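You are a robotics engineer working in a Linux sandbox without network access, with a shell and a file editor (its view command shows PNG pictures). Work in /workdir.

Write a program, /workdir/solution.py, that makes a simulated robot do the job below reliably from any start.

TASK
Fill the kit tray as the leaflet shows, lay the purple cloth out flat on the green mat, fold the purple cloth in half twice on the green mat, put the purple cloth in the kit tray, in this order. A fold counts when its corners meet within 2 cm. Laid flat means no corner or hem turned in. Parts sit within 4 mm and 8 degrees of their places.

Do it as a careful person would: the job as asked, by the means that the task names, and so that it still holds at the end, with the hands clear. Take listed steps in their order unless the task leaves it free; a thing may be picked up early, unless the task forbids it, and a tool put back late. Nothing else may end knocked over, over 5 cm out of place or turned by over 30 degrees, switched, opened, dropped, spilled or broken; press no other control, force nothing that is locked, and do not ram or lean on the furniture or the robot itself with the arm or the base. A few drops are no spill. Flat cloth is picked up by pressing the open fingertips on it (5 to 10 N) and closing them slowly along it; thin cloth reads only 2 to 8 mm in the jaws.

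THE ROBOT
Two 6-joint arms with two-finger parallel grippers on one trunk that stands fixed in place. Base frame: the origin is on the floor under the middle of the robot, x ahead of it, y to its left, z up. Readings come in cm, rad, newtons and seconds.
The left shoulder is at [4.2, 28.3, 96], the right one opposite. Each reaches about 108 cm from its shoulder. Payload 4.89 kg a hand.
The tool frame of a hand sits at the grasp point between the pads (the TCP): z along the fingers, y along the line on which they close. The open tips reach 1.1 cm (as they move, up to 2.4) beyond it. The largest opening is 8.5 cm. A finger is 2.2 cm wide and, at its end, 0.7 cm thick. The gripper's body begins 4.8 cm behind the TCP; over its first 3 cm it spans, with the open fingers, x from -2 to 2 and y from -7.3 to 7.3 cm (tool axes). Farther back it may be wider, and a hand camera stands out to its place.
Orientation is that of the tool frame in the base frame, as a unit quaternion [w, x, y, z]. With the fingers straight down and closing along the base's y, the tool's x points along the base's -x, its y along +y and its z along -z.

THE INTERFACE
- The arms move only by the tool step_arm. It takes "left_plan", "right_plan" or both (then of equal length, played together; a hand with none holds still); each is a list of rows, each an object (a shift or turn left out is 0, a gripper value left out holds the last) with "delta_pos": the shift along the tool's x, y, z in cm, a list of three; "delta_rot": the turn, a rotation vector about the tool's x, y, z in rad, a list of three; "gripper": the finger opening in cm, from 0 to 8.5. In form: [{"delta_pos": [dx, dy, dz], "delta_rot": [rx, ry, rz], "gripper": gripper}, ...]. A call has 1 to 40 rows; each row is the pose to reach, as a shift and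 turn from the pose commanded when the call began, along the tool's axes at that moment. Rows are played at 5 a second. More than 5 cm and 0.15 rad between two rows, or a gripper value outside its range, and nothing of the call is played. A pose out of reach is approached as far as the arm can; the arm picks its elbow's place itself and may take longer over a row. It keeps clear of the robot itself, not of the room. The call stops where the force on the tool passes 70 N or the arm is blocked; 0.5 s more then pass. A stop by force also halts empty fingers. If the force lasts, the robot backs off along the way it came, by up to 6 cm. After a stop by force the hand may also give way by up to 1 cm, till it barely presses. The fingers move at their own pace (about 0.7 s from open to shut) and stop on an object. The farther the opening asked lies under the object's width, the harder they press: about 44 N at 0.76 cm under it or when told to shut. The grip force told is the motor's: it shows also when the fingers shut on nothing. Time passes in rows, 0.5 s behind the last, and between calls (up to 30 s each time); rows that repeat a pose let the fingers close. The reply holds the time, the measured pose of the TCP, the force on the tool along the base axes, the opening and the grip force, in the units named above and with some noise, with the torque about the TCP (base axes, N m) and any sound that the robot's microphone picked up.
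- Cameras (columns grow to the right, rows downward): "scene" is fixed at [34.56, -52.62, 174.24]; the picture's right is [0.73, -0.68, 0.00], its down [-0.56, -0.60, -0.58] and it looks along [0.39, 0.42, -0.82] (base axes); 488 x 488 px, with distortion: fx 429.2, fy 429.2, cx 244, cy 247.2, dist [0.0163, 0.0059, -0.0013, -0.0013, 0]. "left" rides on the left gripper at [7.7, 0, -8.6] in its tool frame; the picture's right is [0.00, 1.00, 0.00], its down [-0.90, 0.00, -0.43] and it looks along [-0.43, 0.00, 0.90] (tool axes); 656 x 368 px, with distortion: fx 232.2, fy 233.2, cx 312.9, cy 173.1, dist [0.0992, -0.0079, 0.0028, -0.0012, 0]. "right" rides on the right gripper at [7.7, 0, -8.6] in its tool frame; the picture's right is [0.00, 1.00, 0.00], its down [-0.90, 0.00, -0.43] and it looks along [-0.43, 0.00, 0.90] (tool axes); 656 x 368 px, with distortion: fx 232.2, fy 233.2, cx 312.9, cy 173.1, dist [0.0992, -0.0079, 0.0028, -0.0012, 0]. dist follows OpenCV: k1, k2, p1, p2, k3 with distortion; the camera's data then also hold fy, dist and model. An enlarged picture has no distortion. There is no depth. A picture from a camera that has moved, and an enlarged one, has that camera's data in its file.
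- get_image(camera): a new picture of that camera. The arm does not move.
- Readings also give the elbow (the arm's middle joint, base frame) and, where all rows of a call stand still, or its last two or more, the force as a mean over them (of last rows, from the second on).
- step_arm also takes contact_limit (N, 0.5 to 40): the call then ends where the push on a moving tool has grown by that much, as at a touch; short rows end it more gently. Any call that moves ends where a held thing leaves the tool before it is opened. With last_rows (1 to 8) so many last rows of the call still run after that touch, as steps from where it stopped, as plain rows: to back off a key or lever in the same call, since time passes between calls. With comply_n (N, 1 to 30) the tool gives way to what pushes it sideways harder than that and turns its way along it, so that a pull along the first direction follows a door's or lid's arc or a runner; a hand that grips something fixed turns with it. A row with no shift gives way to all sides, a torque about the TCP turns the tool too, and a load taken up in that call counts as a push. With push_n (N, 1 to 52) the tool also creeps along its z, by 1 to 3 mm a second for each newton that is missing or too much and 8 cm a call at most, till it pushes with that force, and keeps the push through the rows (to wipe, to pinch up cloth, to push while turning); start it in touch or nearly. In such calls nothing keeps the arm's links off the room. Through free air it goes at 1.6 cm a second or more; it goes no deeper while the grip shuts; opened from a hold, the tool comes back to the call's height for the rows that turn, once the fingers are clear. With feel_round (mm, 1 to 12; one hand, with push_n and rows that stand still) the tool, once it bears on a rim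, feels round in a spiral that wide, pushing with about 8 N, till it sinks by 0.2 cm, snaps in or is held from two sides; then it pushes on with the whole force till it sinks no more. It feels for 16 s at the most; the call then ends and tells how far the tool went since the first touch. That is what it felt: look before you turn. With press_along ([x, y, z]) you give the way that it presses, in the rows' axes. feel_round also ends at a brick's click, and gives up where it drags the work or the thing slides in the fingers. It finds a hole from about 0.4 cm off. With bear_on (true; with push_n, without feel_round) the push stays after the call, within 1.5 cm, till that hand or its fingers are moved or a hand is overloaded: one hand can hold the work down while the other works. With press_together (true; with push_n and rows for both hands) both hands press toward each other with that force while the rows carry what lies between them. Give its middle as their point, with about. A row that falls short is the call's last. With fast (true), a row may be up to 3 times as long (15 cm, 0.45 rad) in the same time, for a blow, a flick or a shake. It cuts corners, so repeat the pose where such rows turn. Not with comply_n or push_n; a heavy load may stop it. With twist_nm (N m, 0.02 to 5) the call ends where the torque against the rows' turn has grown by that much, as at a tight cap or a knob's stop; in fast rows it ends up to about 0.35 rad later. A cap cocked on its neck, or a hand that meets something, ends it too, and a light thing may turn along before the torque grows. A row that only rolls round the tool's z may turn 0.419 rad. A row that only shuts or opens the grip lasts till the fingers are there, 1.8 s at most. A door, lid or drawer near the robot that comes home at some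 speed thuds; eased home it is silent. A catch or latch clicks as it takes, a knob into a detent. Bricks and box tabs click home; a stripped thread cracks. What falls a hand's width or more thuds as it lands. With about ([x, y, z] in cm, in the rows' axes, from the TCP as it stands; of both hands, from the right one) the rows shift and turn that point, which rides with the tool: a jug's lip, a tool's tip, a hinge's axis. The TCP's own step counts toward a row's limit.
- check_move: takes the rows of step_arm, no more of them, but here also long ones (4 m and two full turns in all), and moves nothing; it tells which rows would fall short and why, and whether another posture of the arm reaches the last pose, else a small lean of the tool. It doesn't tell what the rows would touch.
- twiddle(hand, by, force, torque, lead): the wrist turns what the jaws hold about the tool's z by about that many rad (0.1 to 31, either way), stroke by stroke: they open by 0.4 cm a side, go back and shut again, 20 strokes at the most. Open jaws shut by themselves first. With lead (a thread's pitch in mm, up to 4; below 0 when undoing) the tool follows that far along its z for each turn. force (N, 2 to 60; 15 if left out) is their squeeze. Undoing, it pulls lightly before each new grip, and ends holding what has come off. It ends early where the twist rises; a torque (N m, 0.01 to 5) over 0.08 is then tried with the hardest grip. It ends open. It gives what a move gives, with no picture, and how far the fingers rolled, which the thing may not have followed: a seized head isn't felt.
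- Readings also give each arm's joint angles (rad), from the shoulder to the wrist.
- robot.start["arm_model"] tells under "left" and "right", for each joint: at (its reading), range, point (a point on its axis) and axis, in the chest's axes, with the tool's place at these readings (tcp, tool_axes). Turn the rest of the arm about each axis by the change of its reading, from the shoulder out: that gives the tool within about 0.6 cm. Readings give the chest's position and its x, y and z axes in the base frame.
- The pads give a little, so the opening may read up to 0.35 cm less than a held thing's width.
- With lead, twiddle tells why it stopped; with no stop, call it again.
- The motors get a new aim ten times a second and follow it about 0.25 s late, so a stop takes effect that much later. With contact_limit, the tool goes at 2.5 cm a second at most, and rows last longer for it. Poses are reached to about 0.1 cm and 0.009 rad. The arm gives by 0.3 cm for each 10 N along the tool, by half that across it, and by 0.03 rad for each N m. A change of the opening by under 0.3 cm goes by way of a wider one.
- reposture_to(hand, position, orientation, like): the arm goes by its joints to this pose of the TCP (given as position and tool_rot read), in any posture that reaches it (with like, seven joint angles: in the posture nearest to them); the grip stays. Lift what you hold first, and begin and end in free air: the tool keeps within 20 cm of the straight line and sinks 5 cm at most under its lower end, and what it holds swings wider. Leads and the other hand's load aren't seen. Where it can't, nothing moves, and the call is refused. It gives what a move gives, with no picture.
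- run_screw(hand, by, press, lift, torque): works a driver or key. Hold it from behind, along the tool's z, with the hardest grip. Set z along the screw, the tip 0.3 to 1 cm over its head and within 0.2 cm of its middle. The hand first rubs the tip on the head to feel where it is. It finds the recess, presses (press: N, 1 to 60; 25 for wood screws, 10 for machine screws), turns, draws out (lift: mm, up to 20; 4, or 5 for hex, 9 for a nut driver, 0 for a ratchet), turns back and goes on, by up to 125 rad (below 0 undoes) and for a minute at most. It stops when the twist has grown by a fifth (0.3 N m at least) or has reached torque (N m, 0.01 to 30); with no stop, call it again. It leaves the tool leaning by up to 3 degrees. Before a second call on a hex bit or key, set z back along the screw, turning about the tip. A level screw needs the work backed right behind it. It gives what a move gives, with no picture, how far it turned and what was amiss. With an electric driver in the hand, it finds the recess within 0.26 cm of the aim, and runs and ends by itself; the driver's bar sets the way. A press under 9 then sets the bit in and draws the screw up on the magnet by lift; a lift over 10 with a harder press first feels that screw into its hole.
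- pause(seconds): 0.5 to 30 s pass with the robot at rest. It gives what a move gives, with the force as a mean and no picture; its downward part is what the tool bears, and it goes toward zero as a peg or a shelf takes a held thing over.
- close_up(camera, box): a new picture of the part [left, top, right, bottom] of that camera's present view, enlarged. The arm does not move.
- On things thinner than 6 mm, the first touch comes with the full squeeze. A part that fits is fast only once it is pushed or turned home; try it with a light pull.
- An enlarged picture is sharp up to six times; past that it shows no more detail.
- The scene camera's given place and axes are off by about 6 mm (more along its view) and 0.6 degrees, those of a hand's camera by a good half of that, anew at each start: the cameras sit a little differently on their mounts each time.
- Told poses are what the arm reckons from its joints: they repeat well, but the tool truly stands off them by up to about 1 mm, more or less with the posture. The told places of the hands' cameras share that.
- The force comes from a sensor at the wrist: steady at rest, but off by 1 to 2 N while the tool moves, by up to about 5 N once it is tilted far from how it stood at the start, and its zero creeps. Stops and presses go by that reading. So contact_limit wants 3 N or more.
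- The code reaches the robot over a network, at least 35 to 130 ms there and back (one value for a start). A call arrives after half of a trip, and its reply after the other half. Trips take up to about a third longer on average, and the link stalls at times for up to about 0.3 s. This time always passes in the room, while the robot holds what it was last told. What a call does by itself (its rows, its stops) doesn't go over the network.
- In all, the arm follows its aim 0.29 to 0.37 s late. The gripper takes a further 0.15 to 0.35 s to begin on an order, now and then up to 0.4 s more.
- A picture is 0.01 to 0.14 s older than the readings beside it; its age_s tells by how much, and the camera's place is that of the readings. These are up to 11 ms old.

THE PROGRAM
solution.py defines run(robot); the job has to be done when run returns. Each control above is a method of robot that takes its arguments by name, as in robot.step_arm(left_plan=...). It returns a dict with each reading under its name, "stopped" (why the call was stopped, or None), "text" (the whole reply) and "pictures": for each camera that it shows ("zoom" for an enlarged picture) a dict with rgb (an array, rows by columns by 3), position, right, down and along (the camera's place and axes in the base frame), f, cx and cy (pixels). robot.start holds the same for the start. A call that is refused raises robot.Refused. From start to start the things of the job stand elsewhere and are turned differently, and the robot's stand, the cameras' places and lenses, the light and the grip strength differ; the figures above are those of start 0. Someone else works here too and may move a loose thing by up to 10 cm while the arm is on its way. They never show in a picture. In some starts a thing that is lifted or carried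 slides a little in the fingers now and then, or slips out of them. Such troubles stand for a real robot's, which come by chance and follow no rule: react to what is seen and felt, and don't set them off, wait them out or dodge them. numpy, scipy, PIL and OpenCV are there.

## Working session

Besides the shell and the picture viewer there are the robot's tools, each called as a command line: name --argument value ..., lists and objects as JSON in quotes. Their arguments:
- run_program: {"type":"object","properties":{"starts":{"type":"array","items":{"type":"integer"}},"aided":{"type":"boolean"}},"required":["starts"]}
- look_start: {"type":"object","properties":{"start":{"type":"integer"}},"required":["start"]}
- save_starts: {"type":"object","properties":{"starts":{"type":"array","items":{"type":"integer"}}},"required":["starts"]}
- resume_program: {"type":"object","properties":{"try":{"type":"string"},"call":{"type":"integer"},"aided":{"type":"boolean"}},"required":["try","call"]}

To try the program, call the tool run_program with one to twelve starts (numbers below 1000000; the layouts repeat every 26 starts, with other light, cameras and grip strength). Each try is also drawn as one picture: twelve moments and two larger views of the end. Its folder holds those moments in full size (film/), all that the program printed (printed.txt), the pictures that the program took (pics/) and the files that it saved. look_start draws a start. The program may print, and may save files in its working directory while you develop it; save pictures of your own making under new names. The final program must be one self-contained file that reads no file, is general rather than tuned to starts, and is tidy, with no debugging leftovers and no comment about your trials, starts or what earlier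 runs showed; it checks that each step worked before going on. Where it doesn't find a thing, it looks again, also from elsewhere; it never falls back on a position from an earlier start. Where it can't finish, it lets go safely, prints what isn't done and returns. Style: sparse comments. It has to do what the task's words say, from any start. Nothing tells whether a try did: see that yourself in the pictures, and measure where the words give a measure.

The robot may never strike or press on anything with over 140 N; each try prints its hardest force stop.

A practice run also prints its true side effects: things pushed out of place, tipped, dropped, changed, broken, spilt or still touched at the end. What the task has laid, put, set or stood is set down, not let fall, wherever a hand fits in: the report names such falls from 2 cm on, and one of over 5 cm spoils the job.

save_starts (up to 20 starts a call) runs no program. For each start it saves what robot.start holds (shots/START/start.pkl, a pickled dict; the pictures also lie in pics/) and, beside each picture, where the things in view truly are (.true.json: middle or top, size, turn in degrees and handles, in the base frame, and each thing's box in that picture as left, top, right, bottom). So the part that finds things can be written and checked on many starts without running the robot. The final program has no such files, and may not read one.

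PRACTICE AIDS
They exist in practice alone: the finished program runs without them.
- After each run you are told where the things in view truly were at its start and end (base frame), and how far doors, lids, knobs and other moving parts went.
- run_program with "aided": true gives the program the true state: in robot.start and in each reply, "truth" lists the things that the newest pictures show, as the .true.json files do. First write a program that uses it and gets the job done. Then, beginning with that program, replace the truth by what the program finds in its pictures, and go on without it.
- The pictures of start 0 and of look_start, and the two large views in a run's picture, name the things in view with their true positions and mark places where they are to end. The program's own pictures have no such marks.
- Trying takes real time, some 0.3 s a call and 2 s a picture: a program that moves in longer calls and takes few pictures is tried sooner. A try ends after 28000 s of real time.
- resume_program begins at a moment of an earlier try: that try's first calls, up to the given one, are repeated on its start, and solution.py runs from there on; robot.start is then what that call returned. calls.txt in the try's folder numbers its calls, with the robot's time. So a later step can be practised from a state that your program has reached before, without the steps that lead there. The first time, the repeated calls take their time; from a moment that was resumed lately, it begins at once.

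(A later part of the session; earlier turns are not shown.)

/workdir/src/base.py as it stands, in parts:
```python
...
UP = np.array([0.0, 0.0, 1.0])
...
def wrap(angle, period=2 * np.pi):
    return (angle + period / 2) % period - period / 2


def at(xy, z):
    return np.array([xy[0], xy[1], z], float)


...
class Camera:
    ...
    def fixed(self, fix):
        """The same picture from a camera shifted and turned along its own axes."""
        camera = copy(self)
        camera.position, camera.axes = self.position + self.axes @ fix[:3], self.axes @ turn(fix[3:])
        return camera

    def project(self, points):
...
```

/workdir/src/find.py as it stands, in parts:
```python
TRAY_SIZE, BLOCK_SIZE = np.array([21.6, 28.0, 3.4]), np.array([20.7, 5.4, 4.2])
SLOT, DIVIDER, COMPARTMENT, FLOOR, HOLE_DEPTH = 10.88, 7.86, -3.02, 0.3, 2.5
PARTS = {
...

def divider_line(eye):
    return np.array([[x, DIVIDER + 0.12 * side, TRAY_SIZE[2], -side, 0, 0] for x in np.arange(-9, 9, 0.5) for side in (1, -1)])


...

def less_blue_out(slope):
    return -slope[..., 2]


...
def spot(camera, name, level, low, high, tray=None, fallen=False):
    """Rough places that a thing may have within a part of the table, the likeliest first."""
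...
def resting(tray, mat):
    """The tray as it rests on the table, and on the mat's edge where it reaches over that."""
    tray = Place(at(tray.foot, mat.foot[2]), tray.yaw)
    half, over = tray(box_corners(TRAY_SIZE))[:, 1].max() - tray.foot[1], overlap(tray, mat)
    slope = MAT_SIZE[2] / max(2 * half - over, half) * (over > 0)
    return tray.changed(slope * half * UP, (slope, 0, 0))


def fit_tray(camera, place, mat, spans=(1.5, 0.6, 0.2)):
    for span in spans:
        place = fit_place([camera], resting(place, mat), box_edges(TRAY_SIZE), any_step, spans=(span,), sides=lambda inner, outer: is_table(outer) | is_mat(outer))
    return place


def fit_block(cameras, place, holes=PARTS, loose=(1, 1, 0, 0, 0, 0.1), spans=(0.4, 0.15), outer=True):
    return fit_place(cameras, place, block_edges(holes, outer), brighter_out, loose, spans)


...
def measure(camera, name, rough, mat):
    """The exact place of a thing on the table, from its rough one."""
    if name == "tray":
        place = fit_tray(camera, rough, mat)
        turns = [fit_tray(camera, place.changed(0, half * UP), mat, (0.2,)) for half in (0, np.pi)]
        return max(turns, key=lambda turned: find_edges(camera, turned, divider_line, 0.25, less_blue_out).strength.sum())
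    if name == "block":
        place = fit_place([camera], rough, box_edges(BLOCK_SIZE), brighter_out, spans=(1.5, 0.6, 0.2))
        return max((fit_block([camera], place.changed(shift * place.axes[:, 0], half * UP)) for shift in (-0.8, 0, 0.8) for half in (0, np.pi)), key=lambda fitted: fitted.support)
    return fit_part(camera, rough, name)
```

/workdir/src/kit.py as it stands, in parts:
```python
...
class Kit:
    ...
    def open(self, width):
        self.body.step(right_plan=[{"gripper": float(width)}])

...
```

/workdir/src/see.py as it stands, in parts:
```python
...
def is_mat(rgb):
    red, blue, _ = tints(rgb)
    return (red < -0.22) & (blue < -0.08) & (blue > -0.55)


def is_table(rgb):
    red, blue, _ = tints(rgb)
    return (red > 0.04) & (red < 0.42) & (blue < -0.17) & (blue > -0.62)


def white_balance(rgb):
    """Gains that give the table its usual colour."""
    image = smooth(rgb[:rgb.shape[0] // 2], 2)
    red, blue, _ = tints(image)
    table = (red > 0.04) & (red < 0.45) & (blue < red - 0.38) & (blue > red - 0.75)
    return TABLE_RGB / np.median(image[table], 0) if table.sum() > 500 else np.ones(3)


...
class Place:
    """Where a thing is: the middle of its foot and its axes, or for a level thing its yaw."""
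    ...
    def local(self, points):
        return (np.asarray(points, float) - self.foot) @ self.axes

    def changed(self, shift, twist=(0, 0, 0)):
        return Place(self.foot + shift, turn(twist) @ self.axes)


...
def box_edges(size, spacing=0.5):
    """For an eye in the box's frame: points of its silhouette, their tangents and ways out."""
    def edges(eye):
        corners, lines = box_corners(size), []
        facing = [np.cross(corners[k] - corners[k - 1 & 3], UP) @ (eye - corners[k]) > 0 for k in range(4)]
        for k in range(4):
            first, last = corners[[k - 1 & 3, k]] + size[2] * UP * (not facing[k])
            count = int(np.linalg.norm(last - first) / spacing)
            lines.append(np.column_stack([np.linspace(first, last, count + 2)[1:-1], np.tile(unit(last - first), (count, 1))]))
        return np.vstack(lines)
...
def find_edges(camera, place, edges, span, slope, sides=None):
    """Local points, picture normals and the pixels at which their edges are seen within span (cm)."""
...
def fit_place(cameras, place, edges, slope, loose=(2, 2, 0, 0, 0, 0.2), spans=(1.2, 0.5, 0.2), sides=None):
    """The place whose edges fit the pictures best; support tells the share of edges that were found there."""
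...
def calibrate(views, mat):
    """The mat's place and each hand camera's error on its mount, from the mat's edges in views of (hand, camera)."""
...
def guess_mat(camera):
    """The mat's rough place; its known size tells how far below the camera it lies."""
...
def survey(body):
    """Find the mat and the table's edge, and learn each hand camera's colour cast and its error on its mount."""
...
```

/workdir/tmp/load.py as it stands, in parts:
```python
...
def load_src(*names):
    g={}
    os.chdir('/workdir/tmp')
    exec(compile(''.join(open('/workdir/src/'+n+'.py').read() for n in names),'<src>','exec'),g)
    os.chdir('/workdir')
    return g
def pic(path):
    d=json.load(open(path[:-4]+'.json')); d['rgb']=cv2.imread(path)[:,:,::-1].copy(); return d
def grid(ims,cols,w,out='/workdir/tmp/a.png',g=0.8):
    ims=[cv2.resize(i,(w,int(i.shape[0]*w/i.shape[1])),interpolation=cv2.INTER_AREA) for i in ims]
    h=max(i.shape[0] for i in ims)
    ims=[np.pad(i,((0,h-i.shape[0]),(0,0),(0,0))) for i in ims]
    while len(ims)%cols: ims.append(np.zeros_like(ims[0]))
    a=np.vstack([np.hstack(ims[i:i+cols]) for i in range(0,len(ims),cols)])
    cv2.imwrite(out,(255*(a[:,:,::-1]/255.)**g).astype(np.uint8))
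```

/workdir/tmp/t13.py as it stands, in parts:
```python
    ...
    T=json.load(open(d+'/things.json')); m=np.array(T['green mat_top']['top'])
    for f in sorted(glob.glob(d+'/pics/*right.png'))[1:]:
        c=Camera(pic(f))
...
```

```bash
cd /workdir && cat tmp/load.py; cat tmp/t11.py | head -60; cat runs/035_start19/calls.txt | cut -c1-120 | head -50; cat runs/035_start19/pics/034_right.json | head -c 900
```

```text
import json,cv2,numpy as np,glob,os
def load_src(*names):
    g={}
    os.chdir('/workdir/tmp')
    exec(compile(''.join(open('/workdir/src/'+n+'.py').read() for n in names),'<src>','exec'),g)
    os.chdir('/workdir')
    return g
def pic(path):
    d=json.load(open(path[:-4]+'.json')); d['rgb']=cv2.imread(path)[:,:,::-1].copy(); return d
def grid(ims,cols,w,out='/workdir/tmp/a.png',g=0.8):
    ims=[cv2.resize(i,(w,int(i.shape[0]*w/i.shape[1])),interpolation=cv2.INTER_AREA) for i in ims]
    h=max(i.shape[0] for i in ims)
    ims=[np.pad(i,((0,h-i.shape[0]),(0,0),(0,0))) for i in ims]
    while len(ims)%cols: ims.append(np.zeros_like(ims[0]))
    a=np.vstack([np.hstack(ims[i:i+cols]) for i in range(0,len(ims),cols)])
    cv2.imwrite(out,(255*(a[:,:,::-1]/255.)**g).astype(np.uint8))
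import sys,pickle,time; sys.path.insert(0,'/workdir/tmp')
from load import *
g=load_src('base','dbg','see','find','cloth_see','cloth_act'); globals().update(g)
np.set_printoptions(precision=2,suppress=True,linewidth=170)
FIX=pickle.load(open('tmp/fix.pkl','rb'))
for d in sorted(glob.glob('runs/030*')):
    T=json.load(open(d+'/things.json')); m=np.array(T['green mat_top']['top'])
    fs=sorted(glob.glob(d+'/pics/*.png'))
    p=pic(fs[3]); c=Camera(p,white_balance(p['rgb'])); q=guess_mat(c); print(d,'mat',q.foot-m,q.yaw,table_edge(c.fixed(FIX[d]['left']),Place(m-[0,0,.2]))-m[0])
    p=pic(fs[4]); gains=white_balance(p['rgb'])
    c=Camera(p,gains).fixed(FIX[d]['right']); q=guess_mat(c); print('  right',q and q.foot-m); lo,hi=[m[0]-20.5,m[1]-85],[m[0]+35,m[1]+20]
    zs=sorted(glob.glob(d+'/pics/*zoom.png')); names=[n for n in T if n not in ('purple cloth','green mat_top','kit tray_top')]
    for n,f in zip(names,zs):
        k={v:k for k,v in NAMES.items()}[n]
        z=Camera(pic(f),gains).fixed(FIX[d]['right']); t=T[n]; tc=np.array(t['centre'])[:2]; ty=np.radians(t['yaw']); t0=time.time()
        h=Camera(pic(fs[fs.index(f)-1]),gains).fixed(FIX[d]['right'])
        tr=Place([*T["kit tray"]["centre"][:2],74],np.radians(T["kit tray"]["yaw"])); a=spot(c,k,74,lo,hi,tr); a2=spot(h,k,74,lo,hi,tr); b=a2 and measure(z,k,a2)
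        print('  ',k,a and (round(a.score,2),a.foot[:2]-tc),a2 and (round(a2.score,2),a2.foot[:2]-tc),b and (b.foot[:2]-tc,round(b.support,2),np.degrees(wrap(b.yaw-ty)).round(1)),round(time.time()-t0,1))
1 1.9 s step_arm
2 2.0 s get_image
3 2.1 s get_image
4 3.9 s step_arm
5 5.6 s step_arm
6 5.7 s get_image
7 9.0 s step_arm
8 9.0 s get_image
9 14.6 s step_arm
10 14.6 s get_image
11 18.7 s step_arm
12 18.8 s get_image
13 21.7 s step_arm
14 21.8 s get_image
15 26.3 s step_arm
16 26.5 s get_image
17 31.4 s step_arm
18 34.8 s step_arm
19 34.9 s get_image
20 38.1 s step_arm
21 38.2 s get_image
22 44.6 s step_arm
23 44.7 s get_image
24 48.8 s step_arm
25 48.9 s get_image
26 51.8 s step_arm
27 51.9 s get_image
28 56.4 s step_arm
29 56.4 s get_image
30 61.3 s step_arm
31 63.1 s step_arm
32 63.2 s get_image
33 65.2 s step_arm
34 65.3 s get_image
35 68.5 s step_arm
36 68.6 s get_image
37 70.8 s step_arm
38 70.9 s get_image
39 73.8 s step_arm
40 73.9 s get_image
41 77.5 s step_arm
42 77.5 s get_image
43 80.2 s step_arm
44 80.3 s get_image
45 81.9 s step_arm
46 82.0 s get_image
47 84.0 s step_arm
48 84.0 s get_image
49 85.9 s step_arm
50 86.0 s get_image
{"position": [60.78, -0.17, 102.15], "right": [-0.3883, 0.9216, -0.0074], "down": [0.9109, 0.3849, 0.1487], "along": [0.1398, 0.051, -0.9888], "f": 232.2, "cx": 312.9, "cy": 173.1, "fy": 233.2, "dist": [0.0992, -0.0079, 0.0028, -0.0012, 0], "model": "radial", "age_s": 0.038}
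```

```bash
cd /workdir && cat > tmp/replay.py <<'EOF'
import sys,pickle,time; sys.path.insert(0,'/workdir/tmp')
from load import *
g=load_src('base','dbg','see','find','kit','cloth_see','cloth_act'); globals().update(g)
np.set_printoptions(precision=2,suppress=True,linewidth=170)
def things(s):
    T={}
    for f in glob.glob(f'/workdir/shots/{s%26}/pics/*.true.json'):
        for x in json.load(open(f))['things']: T[x['name']+('_top' if 'top' in x else '')]=x
    return T
def surveyed(d):
    c=d+'/survey.pkl'
    if os.path.exists(c):
        gains,fixes,foot,axes=pickle.load(open(c,'rb')); return gains,fixes,Place(foot,axes)
    fs=[f for f in sorted(glob.glob(d+'/pics/*.png')) if '/000_' not in f][:14]
    gains={};views=[]
    for f in fs:
        h=f[:-4].split('_')[-1]; p=pic(f)
        if h not in gains: gains[h]=white_balance(p['rgb'].astype(np.float32))
        views.append((h,Camera(p,gains[h])))
    mat,fixes=calibrate(views,guess_mat(views[0][1]))
    pickle.dump((gains,fixes,mat.foot,mat.axes),open(c,'wb'))
    return gains,fixes,mat
def cam(d,n,hand='right'):
    gains,fixes,mat=surveyed(d)
    f=glob.glob(f'{d}/pics/{n:03d}_*.png')[0]
    return Camera(pic(f),gains[hand]).fixed(fixes[hand])
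def overlay(c,place,edges,slope,span=0.3,sides=None,k=3):
    im=cv2.resize(np.clip(c.rgb,0,255).astype(np.uint8),None,fx=k,fy=k,interpolation=cv2.INTER_CUBIC)
    P=lambda q:tuple(int(v*16) for v in (q+0.5)*k-0.5)
    for q in c.project(place(edges(place.local(c.position))[:,:3])): cv2.circle(im,P(q),16,(255,0,0),-1,cv2.LINE_AA,4)
    for q in find_edges(c,place,edges,span,slope,sides).pixels: cv2.circle(im,P(q),16,(0,255,255),-1,cv2.LINE_AA,4)
    return im
EOF
cat > tmp/t15.py <<'EOF'
from replay import *
d='runs/035_start19'; T=things(19); t=T['kit tray']; _,_,mat=surveyed(d); c=cam(d,34)
true=resting(Place(at(t['centre'],74),np.radians(t['yaw'])),mat)
print(t)
p=measure(c,'tray',true,mat); print(p.foot-true.foot,p.support)
im=overlay(c,p,box_edges(TRAY_SIZE),any_step,0.3,lambda inner, outer: is_table(outer) | is_mat(outer))
cv2.imwrite('tmp/a.png',im[:,300:1700,::-1])
EOF
cd /workdir && PYTHONPATH=tmp python3 tmp/t15.py
```

```text
Traceback (most recent call last):
  File "/workdir/tmp/t15.py", line 1, in <module>
    from replay import *
  File "/workdir/tmp/replay.py", line 2, in <module>
    from load import *
  File "/workdir/tmp/load.py", line 1, in <module>
    import json,cv2,numpy as np,glob,os
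ModuleNotFoundError: No module named 'cv2'
```

View /workdir/tmp/a.png

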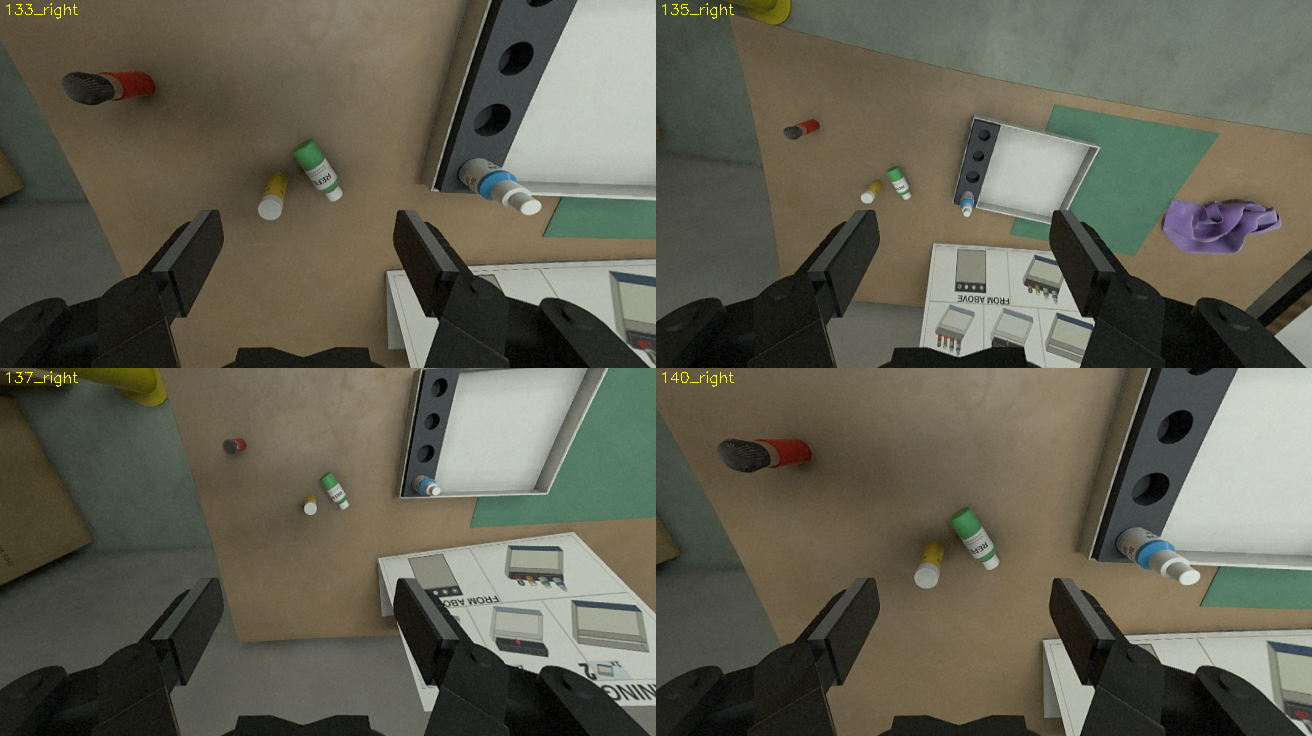

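```bash
cd /workdir && python3 tmp/t15.py
```

```text
{'name': 'kit tray', 'centre': [83.8, -26.2, 75.8], 'size': [21.6, 28.0, 3.4], 'yaw': 173.0, 'tilt': 0, 'foot_top_z': [74.0, 77.6], 'box': [-45, 214, 193, 348]}
[ 0.24 -0.07 -0.  ] 0.29292929292929293
```

View /workdir/tmp/a.png

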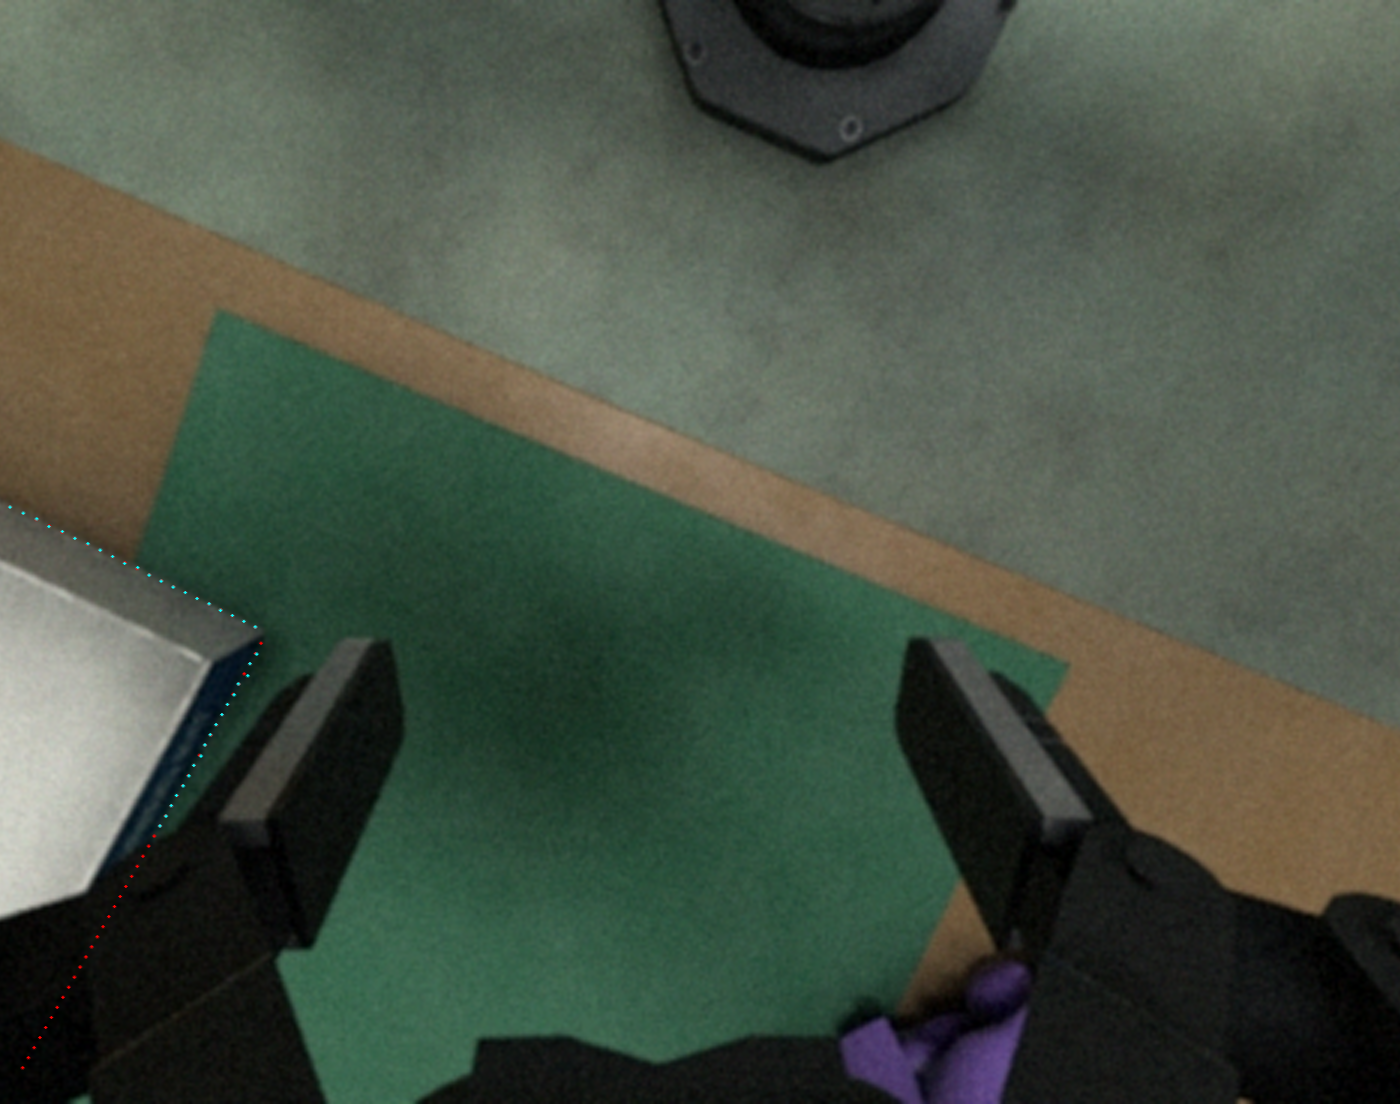

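```bash
cd /workdir && ls runs/035_start19/pics/*.png | xargs -n1 basename | tr '\n' ' '; cat > tmp/t15.py <<'EOF'
from replay import *
d='runs/035_start19'; T=things(19); t=T['kit tray']; _,_,mat=surveyed(d)
fs=[f for f in sorted(glob.glob(d+'/pics/*.png')) if '/000_' not in f]
c=cam(d,int(os.path.basename(fs[15])[:3]))
true=resting(Place(at(t['centre'],74),np.radians(t['yaw'])),mat)
p=measure(c,'tray',true,mat); print(p.foot-true.foot,p.support)
im=overlay(c,p,box_edges(TRAY_SIZE),any_step,0.3,lambda inner, outer: is_table(outer) | is_mat(outer),k=4)
cv2.imwrite('tmp/a.png',im[:1100,600:2000,::-1])
EOF
python3 tmp/t15.py
```

```text
000_left.png 000_right.png 000_scene.png 002_left.png 003_right.png 007_left.png 009_left.png 012_left.png 014_left.png 017_left.png 019_left.png 023_right.png 026_right.png 029_right.png 031_right.png 034_right.png 036_right.png 040_right.png 042_right.png 045_right.png 047_right.png 050_right.png 052_right.png 055_right.png 057_right.png 059_right.png 062_right.png 064_right.png 066_right.png [ 0.24 -0.2  -0.  ] 0.4898989898989899
```

View /workdir/tmp/a.png

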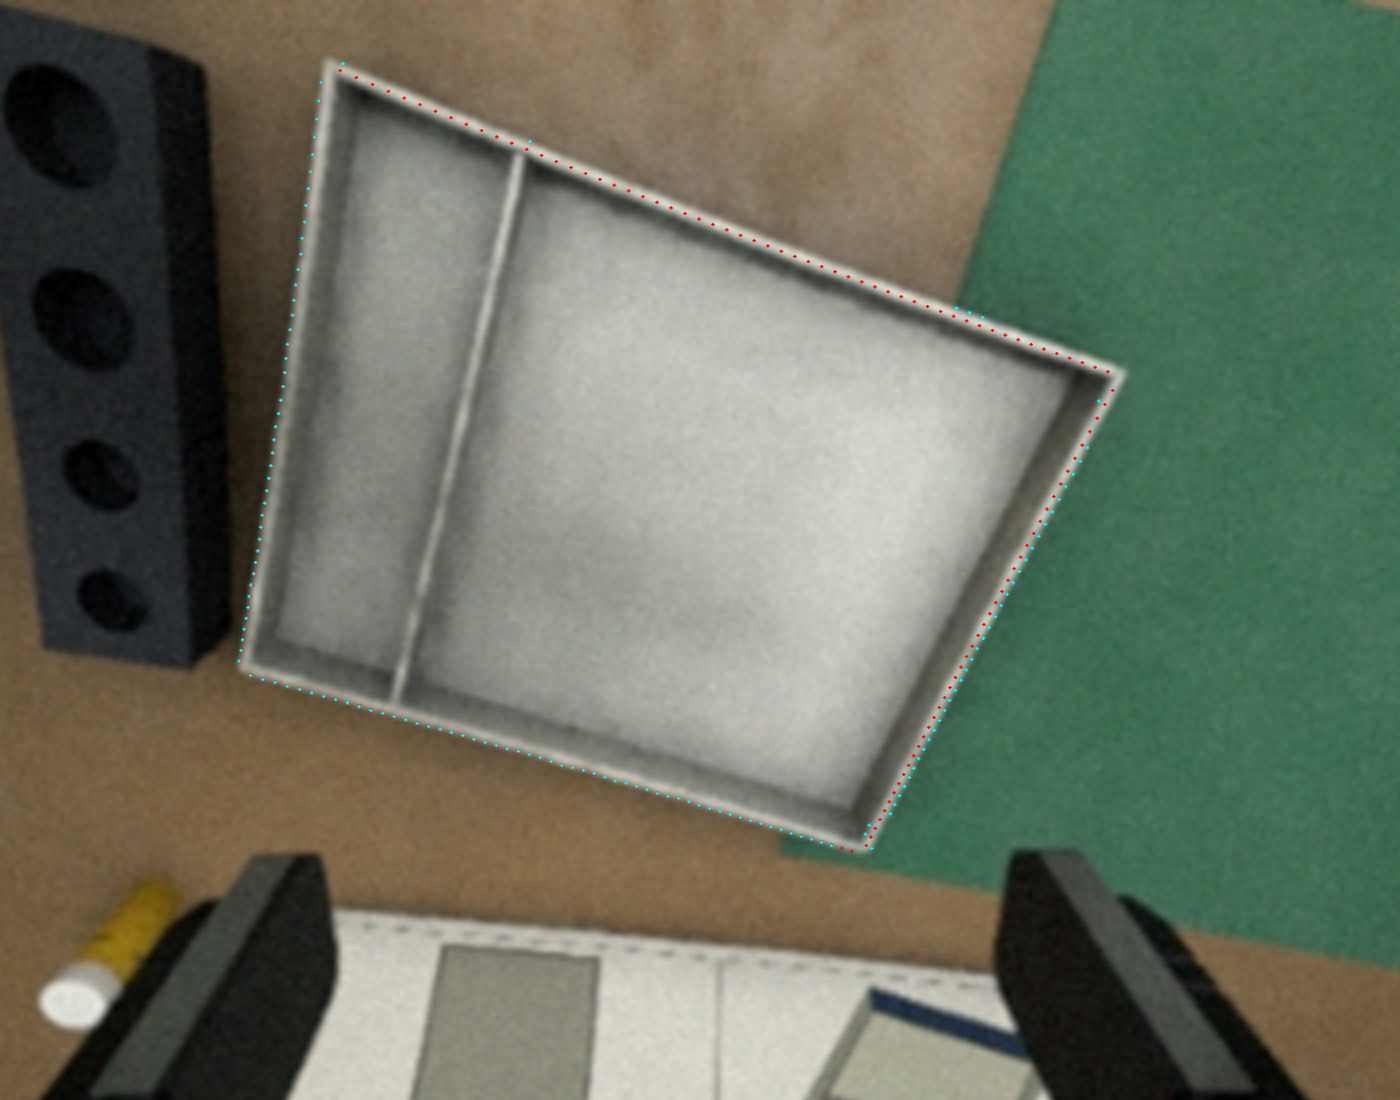

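```bash
cd /workdir && python3 - <<'EOF'
p='src/find.py'; s=open(p).read()
s=s.replace('''def divider_line(eye):
    return np.array([[x, DIVIDER + 0.12 * side, TRAY_SIZE[2], -side, 0, 0] for x in np.arange(-9, 9, 0.5) for side in (1, -1)])
''','''def rim_lines(eye):
    """The middle lines of the tops of the tray's walls and of its divider."""
    half_x, half_y, _ = (TRAY_SIZE - WALL) / 2
    return np.array([[x, y, TRAY_SIZE[2], 1, 0, 0] for x in np.arange(-10, 10.1, 0.5) for y in (-half_y, DIVIDER, half_y)]
                    + [[x, y, TRAY_SIZE[2], 0, 1, 0] for y in np.arange(-13, 13.1, 0.5) for x in (-half_x, half_x)])
''')
s=s.replace('''def less_blue_out(slope):
    return -slope[..., 2]
''','''def bright_line(slope):
    return -1.5 * np.gradient(slope[..., 1], axis=1)
''')
s=s.replace('SLOT, DIVIDER, COMPARTMENT, FLOOR, HOLE_DEPTH = 10.88, 7.86, -3.02, 0.3, 2.5','SLOT, DIVIDER, COMPARTMENT, FLOOR, WALL, HOLE_DEPTH = 10.88, 7.86, -3.02, 0.3, 0.22, 2.5')
s=s[:s.index('def fit_tray(')]+'''def fit_tray(camera, place, mat, spans=(0.5, 0.2)):
    return fit_place([camera], resting(place, mat), rim_lines, bright_line, spans=spans)


'''+s[s.index('def fit_block('):]
s=s.replace('''        place = fit_tray(camera, rough, mat)
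        turns = [fit_tray(camera, place.changed(0, half * UP), mat, (0.2,)) for half in (0, np.pi)]
        return max(turns, key=lambda turned: find_edges(camera, turned, divider_line, 0.25, less_blue_out).strength.sum())
''','''        place = fit_place([camera], rough, box_edges(TRAY_SIZE), any_step, spans=(1.5, 0.7), sides=lambda inner, outer: is_table(outer) | is_mat(outer))
        return max((fit_tray(camera, place.changed(0, half * UP), mat) for half in (0, np.pi)), key=lambda fitted: fitted.support)
''')
open(p,'w').write(s)
EOF
cat > tmp/t15.py <<'EOF'
from replay import *
for s in (13,9,19,24,20,22,14,6,11,4,8,23):
    d=f'runs/035_start{s}'; T=things(s); t=T['kit tray']; _,_,mat=surveyed(d)
    fs=[f for f in sorted(glob.glob(d+'/pics/*.png')) if '/000_' not in f]
    for f in fs[15:18:2]:
        c=cam(d,int(os.path.basename(f)[:3]))
        true=resting(Place(at(t['centre'],74),np.radians(t['yaw'])),mat)
        r=spot(c,'tray',mat.foot[2],[mat.foot[0]-20,mat.foot[1]-85],[mat.foot[0]+35,mat.foot[1]+25])
        if not r: print(s,'none'); continue
        p=measure(c,'tray',r[0],mat); q=fit_tray(c,p.changed(0,np.pi*UP),mat)
        print(s,(p.foot-true.foot)[:2],round(np.degrees(wrap(p.yaw-true.yaw)),1),round(p.support,2),'other',round(q.support,2),'mat err',mat.foot-T['green mat_top']['top']+[0,0,.2])
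EOF
python3 tmp/t15.py
```

```text
13 [0.   0.21] -0.5 1.0 other 0.82 mat err [ 0.04  0.12 -0.06]
13 [0.01 0.23] -0.4 1.0 other 0.82 mat err [ 0.04  0.12 -0.06]
9 [0.05 0.02] 0.3 0.97 other 0.79 mat err [ 0.03 -0.06 -0.06]
9 [ 6.81 10.22] 0.3 0.31 other 0.22 mat err [ 0.03 -0.06 -0.06]
19 [ 0.09 -0.08] -0.2 1.0 other 0.82 mat err [ 0.16 -0.    0.11]
19 [ 0.08 -0.07] -0.2 1.0 other 0.82 mat err [ 0.16 -0.    0.11]
24 [-0.08  0.79] 0.0 0.36 other 0.17 mat err [ 0.01  0.01 -0.03]
24 [-0.03  0.01] -0.0 1.0 other 0.82 mat err [ 0.01  0.01 -0.03]
20 [-0.02  0.05] 0.4 0.99 other 0.81 mat err [-0.04  0.06 -0.04]
20 [-0.03  0.07] 0.4 0.98 other 0.8 mat err [-0.04  0.06 -0.04]
22 [-0.05  0.07] 0.2 0.96 other 0.79 mat err [-0.07 -0.05  0.04]
22 [-0.1   0.09] 0.2 0.97 other 0.79 mat err [-0.07 -0.05  0.04]
14 [-0.09  1.1 ] -179.7 0.24 other 0.23 mat err [ 0.07 -0.08  0.09]
14 [-0.09  0.86] -179.7 0.23 other 0.23 mat err [ 0.07 -0.08  0.09]
6 [0.08 1.17] 0.1 0.24 other 0.23 mat err [0.03 0.01 0.02]
6 [0.11 1.4 ] 0.1 0.24 other 0.24 mat err [0.03 0.01 0.02]
11 [0.1 0. ] 0.1 0.99 other 0.81 mat err [ 0.1  -0.04 -0.02]
11 [0.05 0.01] 0.1 1.0 other 0.82 mat err [ 0.1  -0.04 -0.02]
4 [-0.05  0.09] 0.1 1.0 other 0.82 mat err [-0.03  0.01  0.02]
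4 none
8 [-0.01  0.13] 0.3 1.0 other 0.82 mat err [ 0.03  0.07 -0.  ]
8 [0.02 0.16] 0.3 0.8 other 0.64 mat err [ 0.03  0.07 -0.  ]
23 [-0.03  0.01] -0.1 0.91 other 0.73 mat err [0.05 0.03 0.02]
23 none
```

```bash
cd /workdir && cat > tmp/t16.py <<'EOF'
from replay import *
ims=[]
for s in (24,14,6,9):
    d=f'runs/035_start{s}'; T=things(s); t=T['kit tray']; _,_,mat=surveyed(d)
    fs=[f for f in sorted(glob.glob(d+'/pics/*.png')) if '/000_' not in f]
    for f in fs[15:16] if s!=9 else fs[17:18]:
        c=cam(d,int(os.path.basename(f)[:3]))
        true=resting(Place(at(t['centre'],74),np.radians(t['yaw'])),mat)
        r=spot(c,'tray',mat.foot[2],[mat.foot[0]-20,mat.foot[1]-85],[mat.foot[0]+35,mat.foot[1]+25])[0]
        print(s,'rough',(r.foot-true.foot)[:2],r.score,np.degrees(wrap(r.yaw-true.yaw,np.pi)))
        for spans in ((1.2,0.5,0.2),(2,1,0.5,0.2)):
            p=max((fit_tray(c,r.changed(0,h*UP),mat,spans) for h in (0,np.pi)),key=lambda p:p.support); print('   ',(p.foot-true.foot)[:2],p.support)
        ims.append(overlay(c,true,rim_lines,bright_line,0.3,k=2))
grid(ims,2,800)
EOF
python3 tmp/t16.py; grep "tray" runs/035_start14/log.txt | head -5
```

```text
24 rough [1.01 0.51] 0.7154723 -0.6185839595915474
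    [-0.08  0.  ] 0.7117903930131004
    [-0.08  0.  ] 0.7117903930131004
14 rough [0.47 0.42] 0.6198895 0.4379047544572186
    [-0.03 -0.06] 0.6026200873362445
    [-0.03 -0.06] 0.6026200873362445
6 rough [0.93 0.61] 0.8138944 -0.6750900193823851
    [0.01 0.11] 0.7379912663755459
    [0.01 0.11] 0.7379912663755459
9 rough [0.53 0.94] 0.9258378 1.8221147602041718
    [0.07 0.08] 0.8558951965065502
    [0.07 0.08] 0.8602620087336245
   scan tray at [78.57, -26.08, 74.09] yaw 3.4 tilt 0.0 score 0.92 | err [0.47, 0.42, -0.01] true tilt 1 yaw err -179.6
   scan tray at [78.57, -26.08, 74.09] yaw 3.4 tilt 0.0 score 0.62 | err [0.47, 0.42, -0.01] true tilt 1 yaw err -179.6
   scan tray at [78.57, -26.58, 74.09] yaw 3.4 tilt 0.0 score 0.90 | err [0.47, -0.08, -0.01] true tilt 1 yaw err -179.6
[  100|   69] locate tray at [78.27, -26.44, 74.24] yaw -176.5 tilt 0.6 support 0.50 | err [0.17, 0.04, 0.14] true tilt 1 yaw err 0.5 
   scan tray at [78.57, -26.08, 74.09] yaw 3.4 tilt 0.0 score 0.61 | err [0.47, 0.42, -0.01] true tilt 1 yaw err -179.6
```

View /workdir/tmp/a.png

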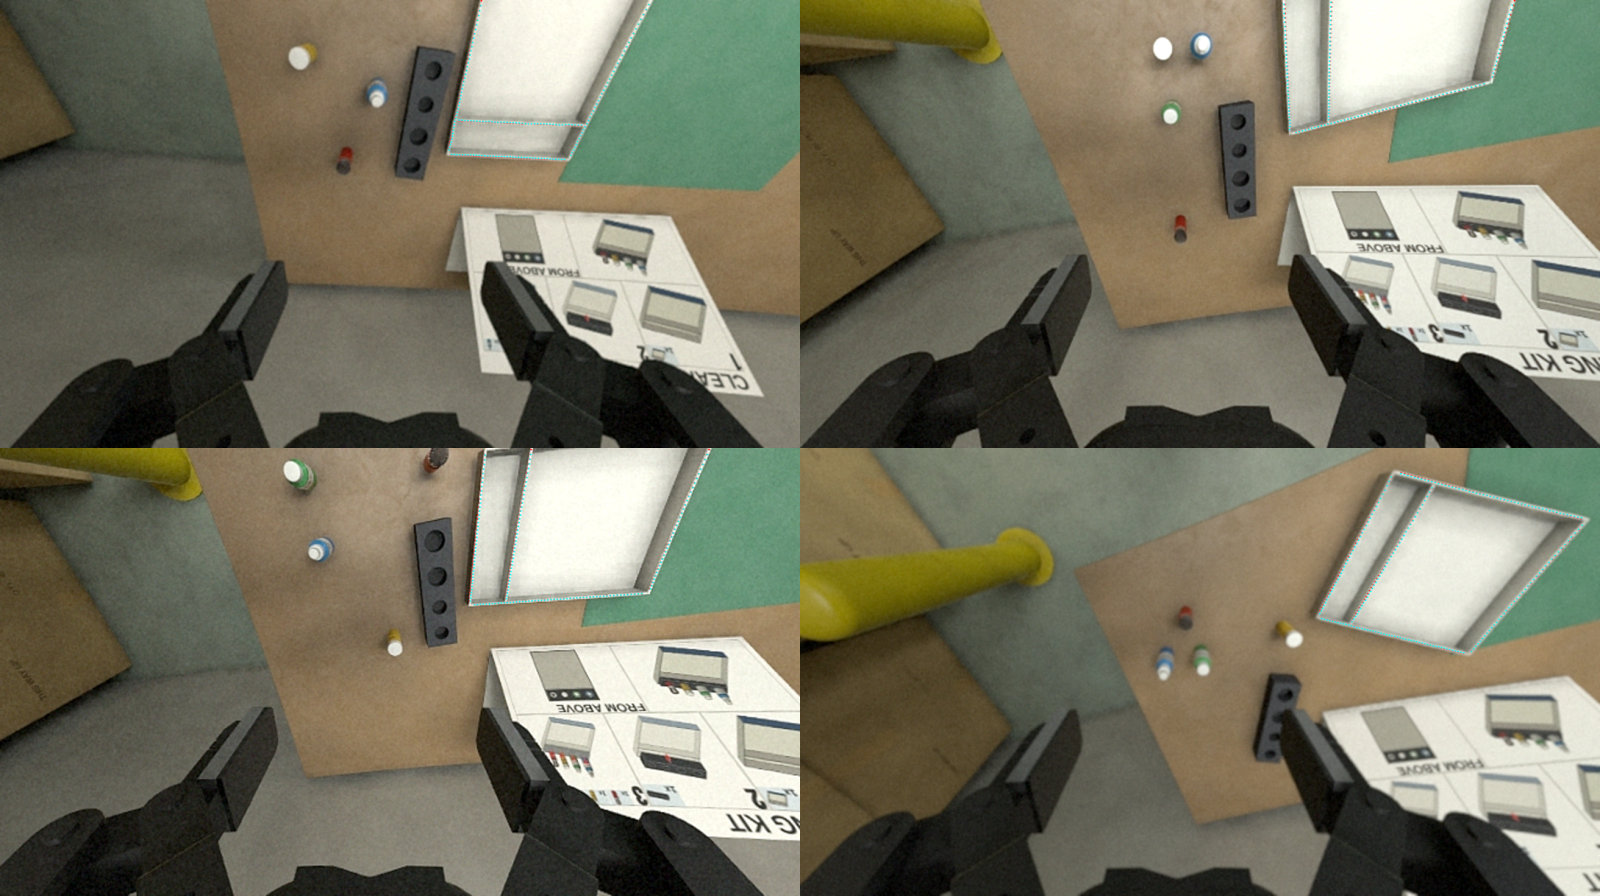

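```bash
cd /workdir && python3 - <<'EOF'
p='src/find.py'; s=open(p).read()
s=s.replace('def fit_tray(camera, place, mat, spans=(0.5, 0.2)):','def fit_tray(camera, place, mat, spans=(1.6, 0.7, 0.25)):')
s=s.replace('''        place = fit_place([camera], rough, box_edges(TRAY_SIZE), any_step, spans=(1.5, 0.7), sides=lambda inner, outer: is_table(outer) | is_mat(outer))
        return max((fit_tray(camera, place.changed(0, half * UP), mat) for half in (0, np.pi)), key=lambda fitted: fitted.support)
''','''        return max((fit_tray(camera, rough.changed(0, half * UP), mat) for half in (0, np.pi)), key=lambda fitted: fitted.support)
''')
open(p,'w').write(s)
EOF
cat > tmp/t15.py <<'EOF'
from replay import *
ims=[]
for s in (4,8,23):
    d=f'runs/035_start{s}'; T=things(s); t=T['kit tray']; _,_,mat=surveyed(d)
    fs=[f for f in sorted(glob.glob(d+'/pics/*right.png')) if '/000_' not in f][7:]
    true=resting(Place(at(t['centre'],74),np.radians(t['yaw'])),mat)
    for f in fs:
        c=cam(d,int(os.path.basename(f)[:3]))
        r=spot(c,'tray',mat.foot[2],[mat.foot[0]-20,mat.foot[1]-85],[mat.foot[0]+35,mat.foot[1]+25])
        p=measure(c,'tray',r[0] if r else true,mat); q=fit_tray(c,p.changed(0,np.pi*UP),mat)
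        print(s,f[-13:-10],round(c.position[2]-74),r and round(r[0].score,2),(p.foot-true.foot)[:2],round(np.degrees(wrap(p.yaw-true.yaw)),1),round(p.support,2),'other',round(q.support,2))
        if c.position[2]<74+21: ims.append(overlay(c,p,rim_lines,bright_line,0.3,k=2))
grid(ims,2,700)
EOF
python3 tmp/t15.py
```

```text
4 042 52 0.85 [-0.12  0.16] 0.2 0.94 other 0.77
4 044 38 0.92 [-0.05  0.09] 0.1 1.0 other 0.82
4 047 28 0.63 [-0.08  0.1 ] 0.2 0.76 other 0.63
4 061 18 [] [-0.    0.71] 0.1 0.1 other 0.16
4 076 28 [] [-0.1   0.11] 0.2 0.28 other 0.28
4 100 28 [] [-0.1   0.12] 0.1 0.29 other 0.28
4 124 28 [] [0.28 0.11] 0.1 0.17 other 0.17
4 147 28 [] [0.25 0.17] -0.1 0.04 other 0.04
4 169 38 0.86 [-0.06  0.06] 0.1 0.79 other 0.61
4 171 52 0.78 [-0.21  0.03] 0.1 0.52 other 0.52
4 173 38 0.85 [-0.04  0.05] 0.1 0.79 other 0.63
4 185 38 0.89 [ -4.98 -25.04] 1.0 0.79 other 0.61
4 187 52 0.73 [ -5.08 -25.04] 1.1 0.59 other 0.47
4 190 38 0.89 [ -5.01 -25.  ] 1.0 0.8 other 0.62
4 192 52 0.92 [ -5.03 -25.08] 0.9 0.79 other 0.75
4 194 38 0.88 [ -4.97 -25.03] 1.0 0.79 other 0.61
4 196 38 0.88 [ -4.98 -25.01] 1.0 0.79 other 0.61
4 198 52 0.73 [ -5.1  -25.06] 1.1 0.58 other 0.48
4 200 38 0.89 [ -4.99 -25.04] 1.0 0.79 other 0.62
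4 202 52 0.92 [ -5.06 -25.06] 1.0 0.8 other 0.77
4 205 38 0.89 [ -4.98 -25.03] 1.0 0.79 other 0.62
4 207 52 [] [0.01 0.49] 1.8 0.0 other 0.0
4 209 52 0.89 [ -5.   -25.03] 0.9 0.8 other 0.62
4 211 38 0.88 [ -5.   -25.03] 1.0 0.79 other 0.61
4 213 52 0.88 [ -5.02 -25.  ] 0.9 0.79 other 0.62
4 215 38 0.89 [ -4.99 -25.03] 1.0 0.79 other 0.61
4 217 52 0.72 [ -5.08 -25.05] 1.1 0.64 other 0.5
4 219 39 0.89 [ -4.99 -25.02] 1.0 0.79 other 0.61
8 041 52 0.8 [0.02 0.14] 0.4 0.89 other 0.72
8 043 38 0.91 [-0.01  0.13] 0.3 1.0 other 0.82
8 046 51 0.69 [-0.14  0.06] 0.2 0.52 other 0.52
8 048 38 0.86 [0.02 0.17] 0.3 0.8 other 0.64
8 051 52 0.88 [-0.05  0.06] 0.3 0.81 other 0.68
8 053 38 0.87 [0.   0.13] 0.3 0.94 other 0.76
8 056 51 0.92 [0.05 0.13] 0.3 1.0 other 0.82
8 058 38 0.87 [0.03 0.12] 0.3 0.93 other 0.76
8 060 28 0.64 [-0.02  0.2 ] 0.3 0.66 other 0.45
8 075 18 [] [0.66 0.37] 0.3 0.07 other 0.05
8 089 28 [] [0.04 0.23] 0.7 0.28 other 0.27
8 113 28 [] [0.07 0.19] 0.6 0.45 other 0.44
8 136 28 [] [0.09 0.19] 0.6 0.35 other 0.34
8 158 28 [] [0.05 0.21] 0.7 0.28 other 0.28
8 181 38 0.86 [0.08 0.12] 0.6 0.89 other 0.77
8 193 38 0.88 [ -7.34 -24.46] 0.9 0.88 other 0.71
8 195 38 0.88 [ -7.31 -24.47] 0.9 0.9 other 0.73
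8 206 38 0.86 [0.11 0.27] 1.5 0.89 other 0.76
8 208 51 0.69 [-0.01  0.27] 1.5 0.52 other 0.52
8 211 38 0.83 [0.14 0.28] 1.5 0.74 other 0.57
23 040 52 0.84 [0.02 0.32] -0.1 0.95 other 0.77
23 042 38 0.88 [-0.03  0.01] -0.1 0.91 other 0.73
23 045 28 [] [-0.12  0.23] -0.0 0.73 other 0.6
23 059 18 [] [0.01 0.66] 177.9 0.09 other 0.09
23 075 28 [] [0.15 0.05] 0.2 0.28 other 0.28
23 099 28 [] [0.21 0.01] -0.1 0.04 other 0.04
23 123 28 [] [0. 0.] 0.0 0.0 other 0.0
23 125 52 0.91 [ 0.17 -0.12] 0.1 0.79 other 0.78
23 127 27 [] [0.43 0.15] -0.8 0.06 other 0.05
23 145 28 [] [ 0.19 -0.01] -0.0 0.16 other 0.16
23 168 28 [] [ 0.15 -0.18] 0.1 0.32 other 0.31
23 190 38 0.84 [ 0.2  -0.14] 0.0 0.9 other 0.73
23 201 38 0.89 [ -5.91 -36.61] 0.3 0.78 other 0.55
23 203 38 0.89 [ -5.93 -36.59] 0.3 0.78 other 0.57
23 216 38 0.84 [ 0.22 -0.01] -0.2 0.86 other 0.7
```

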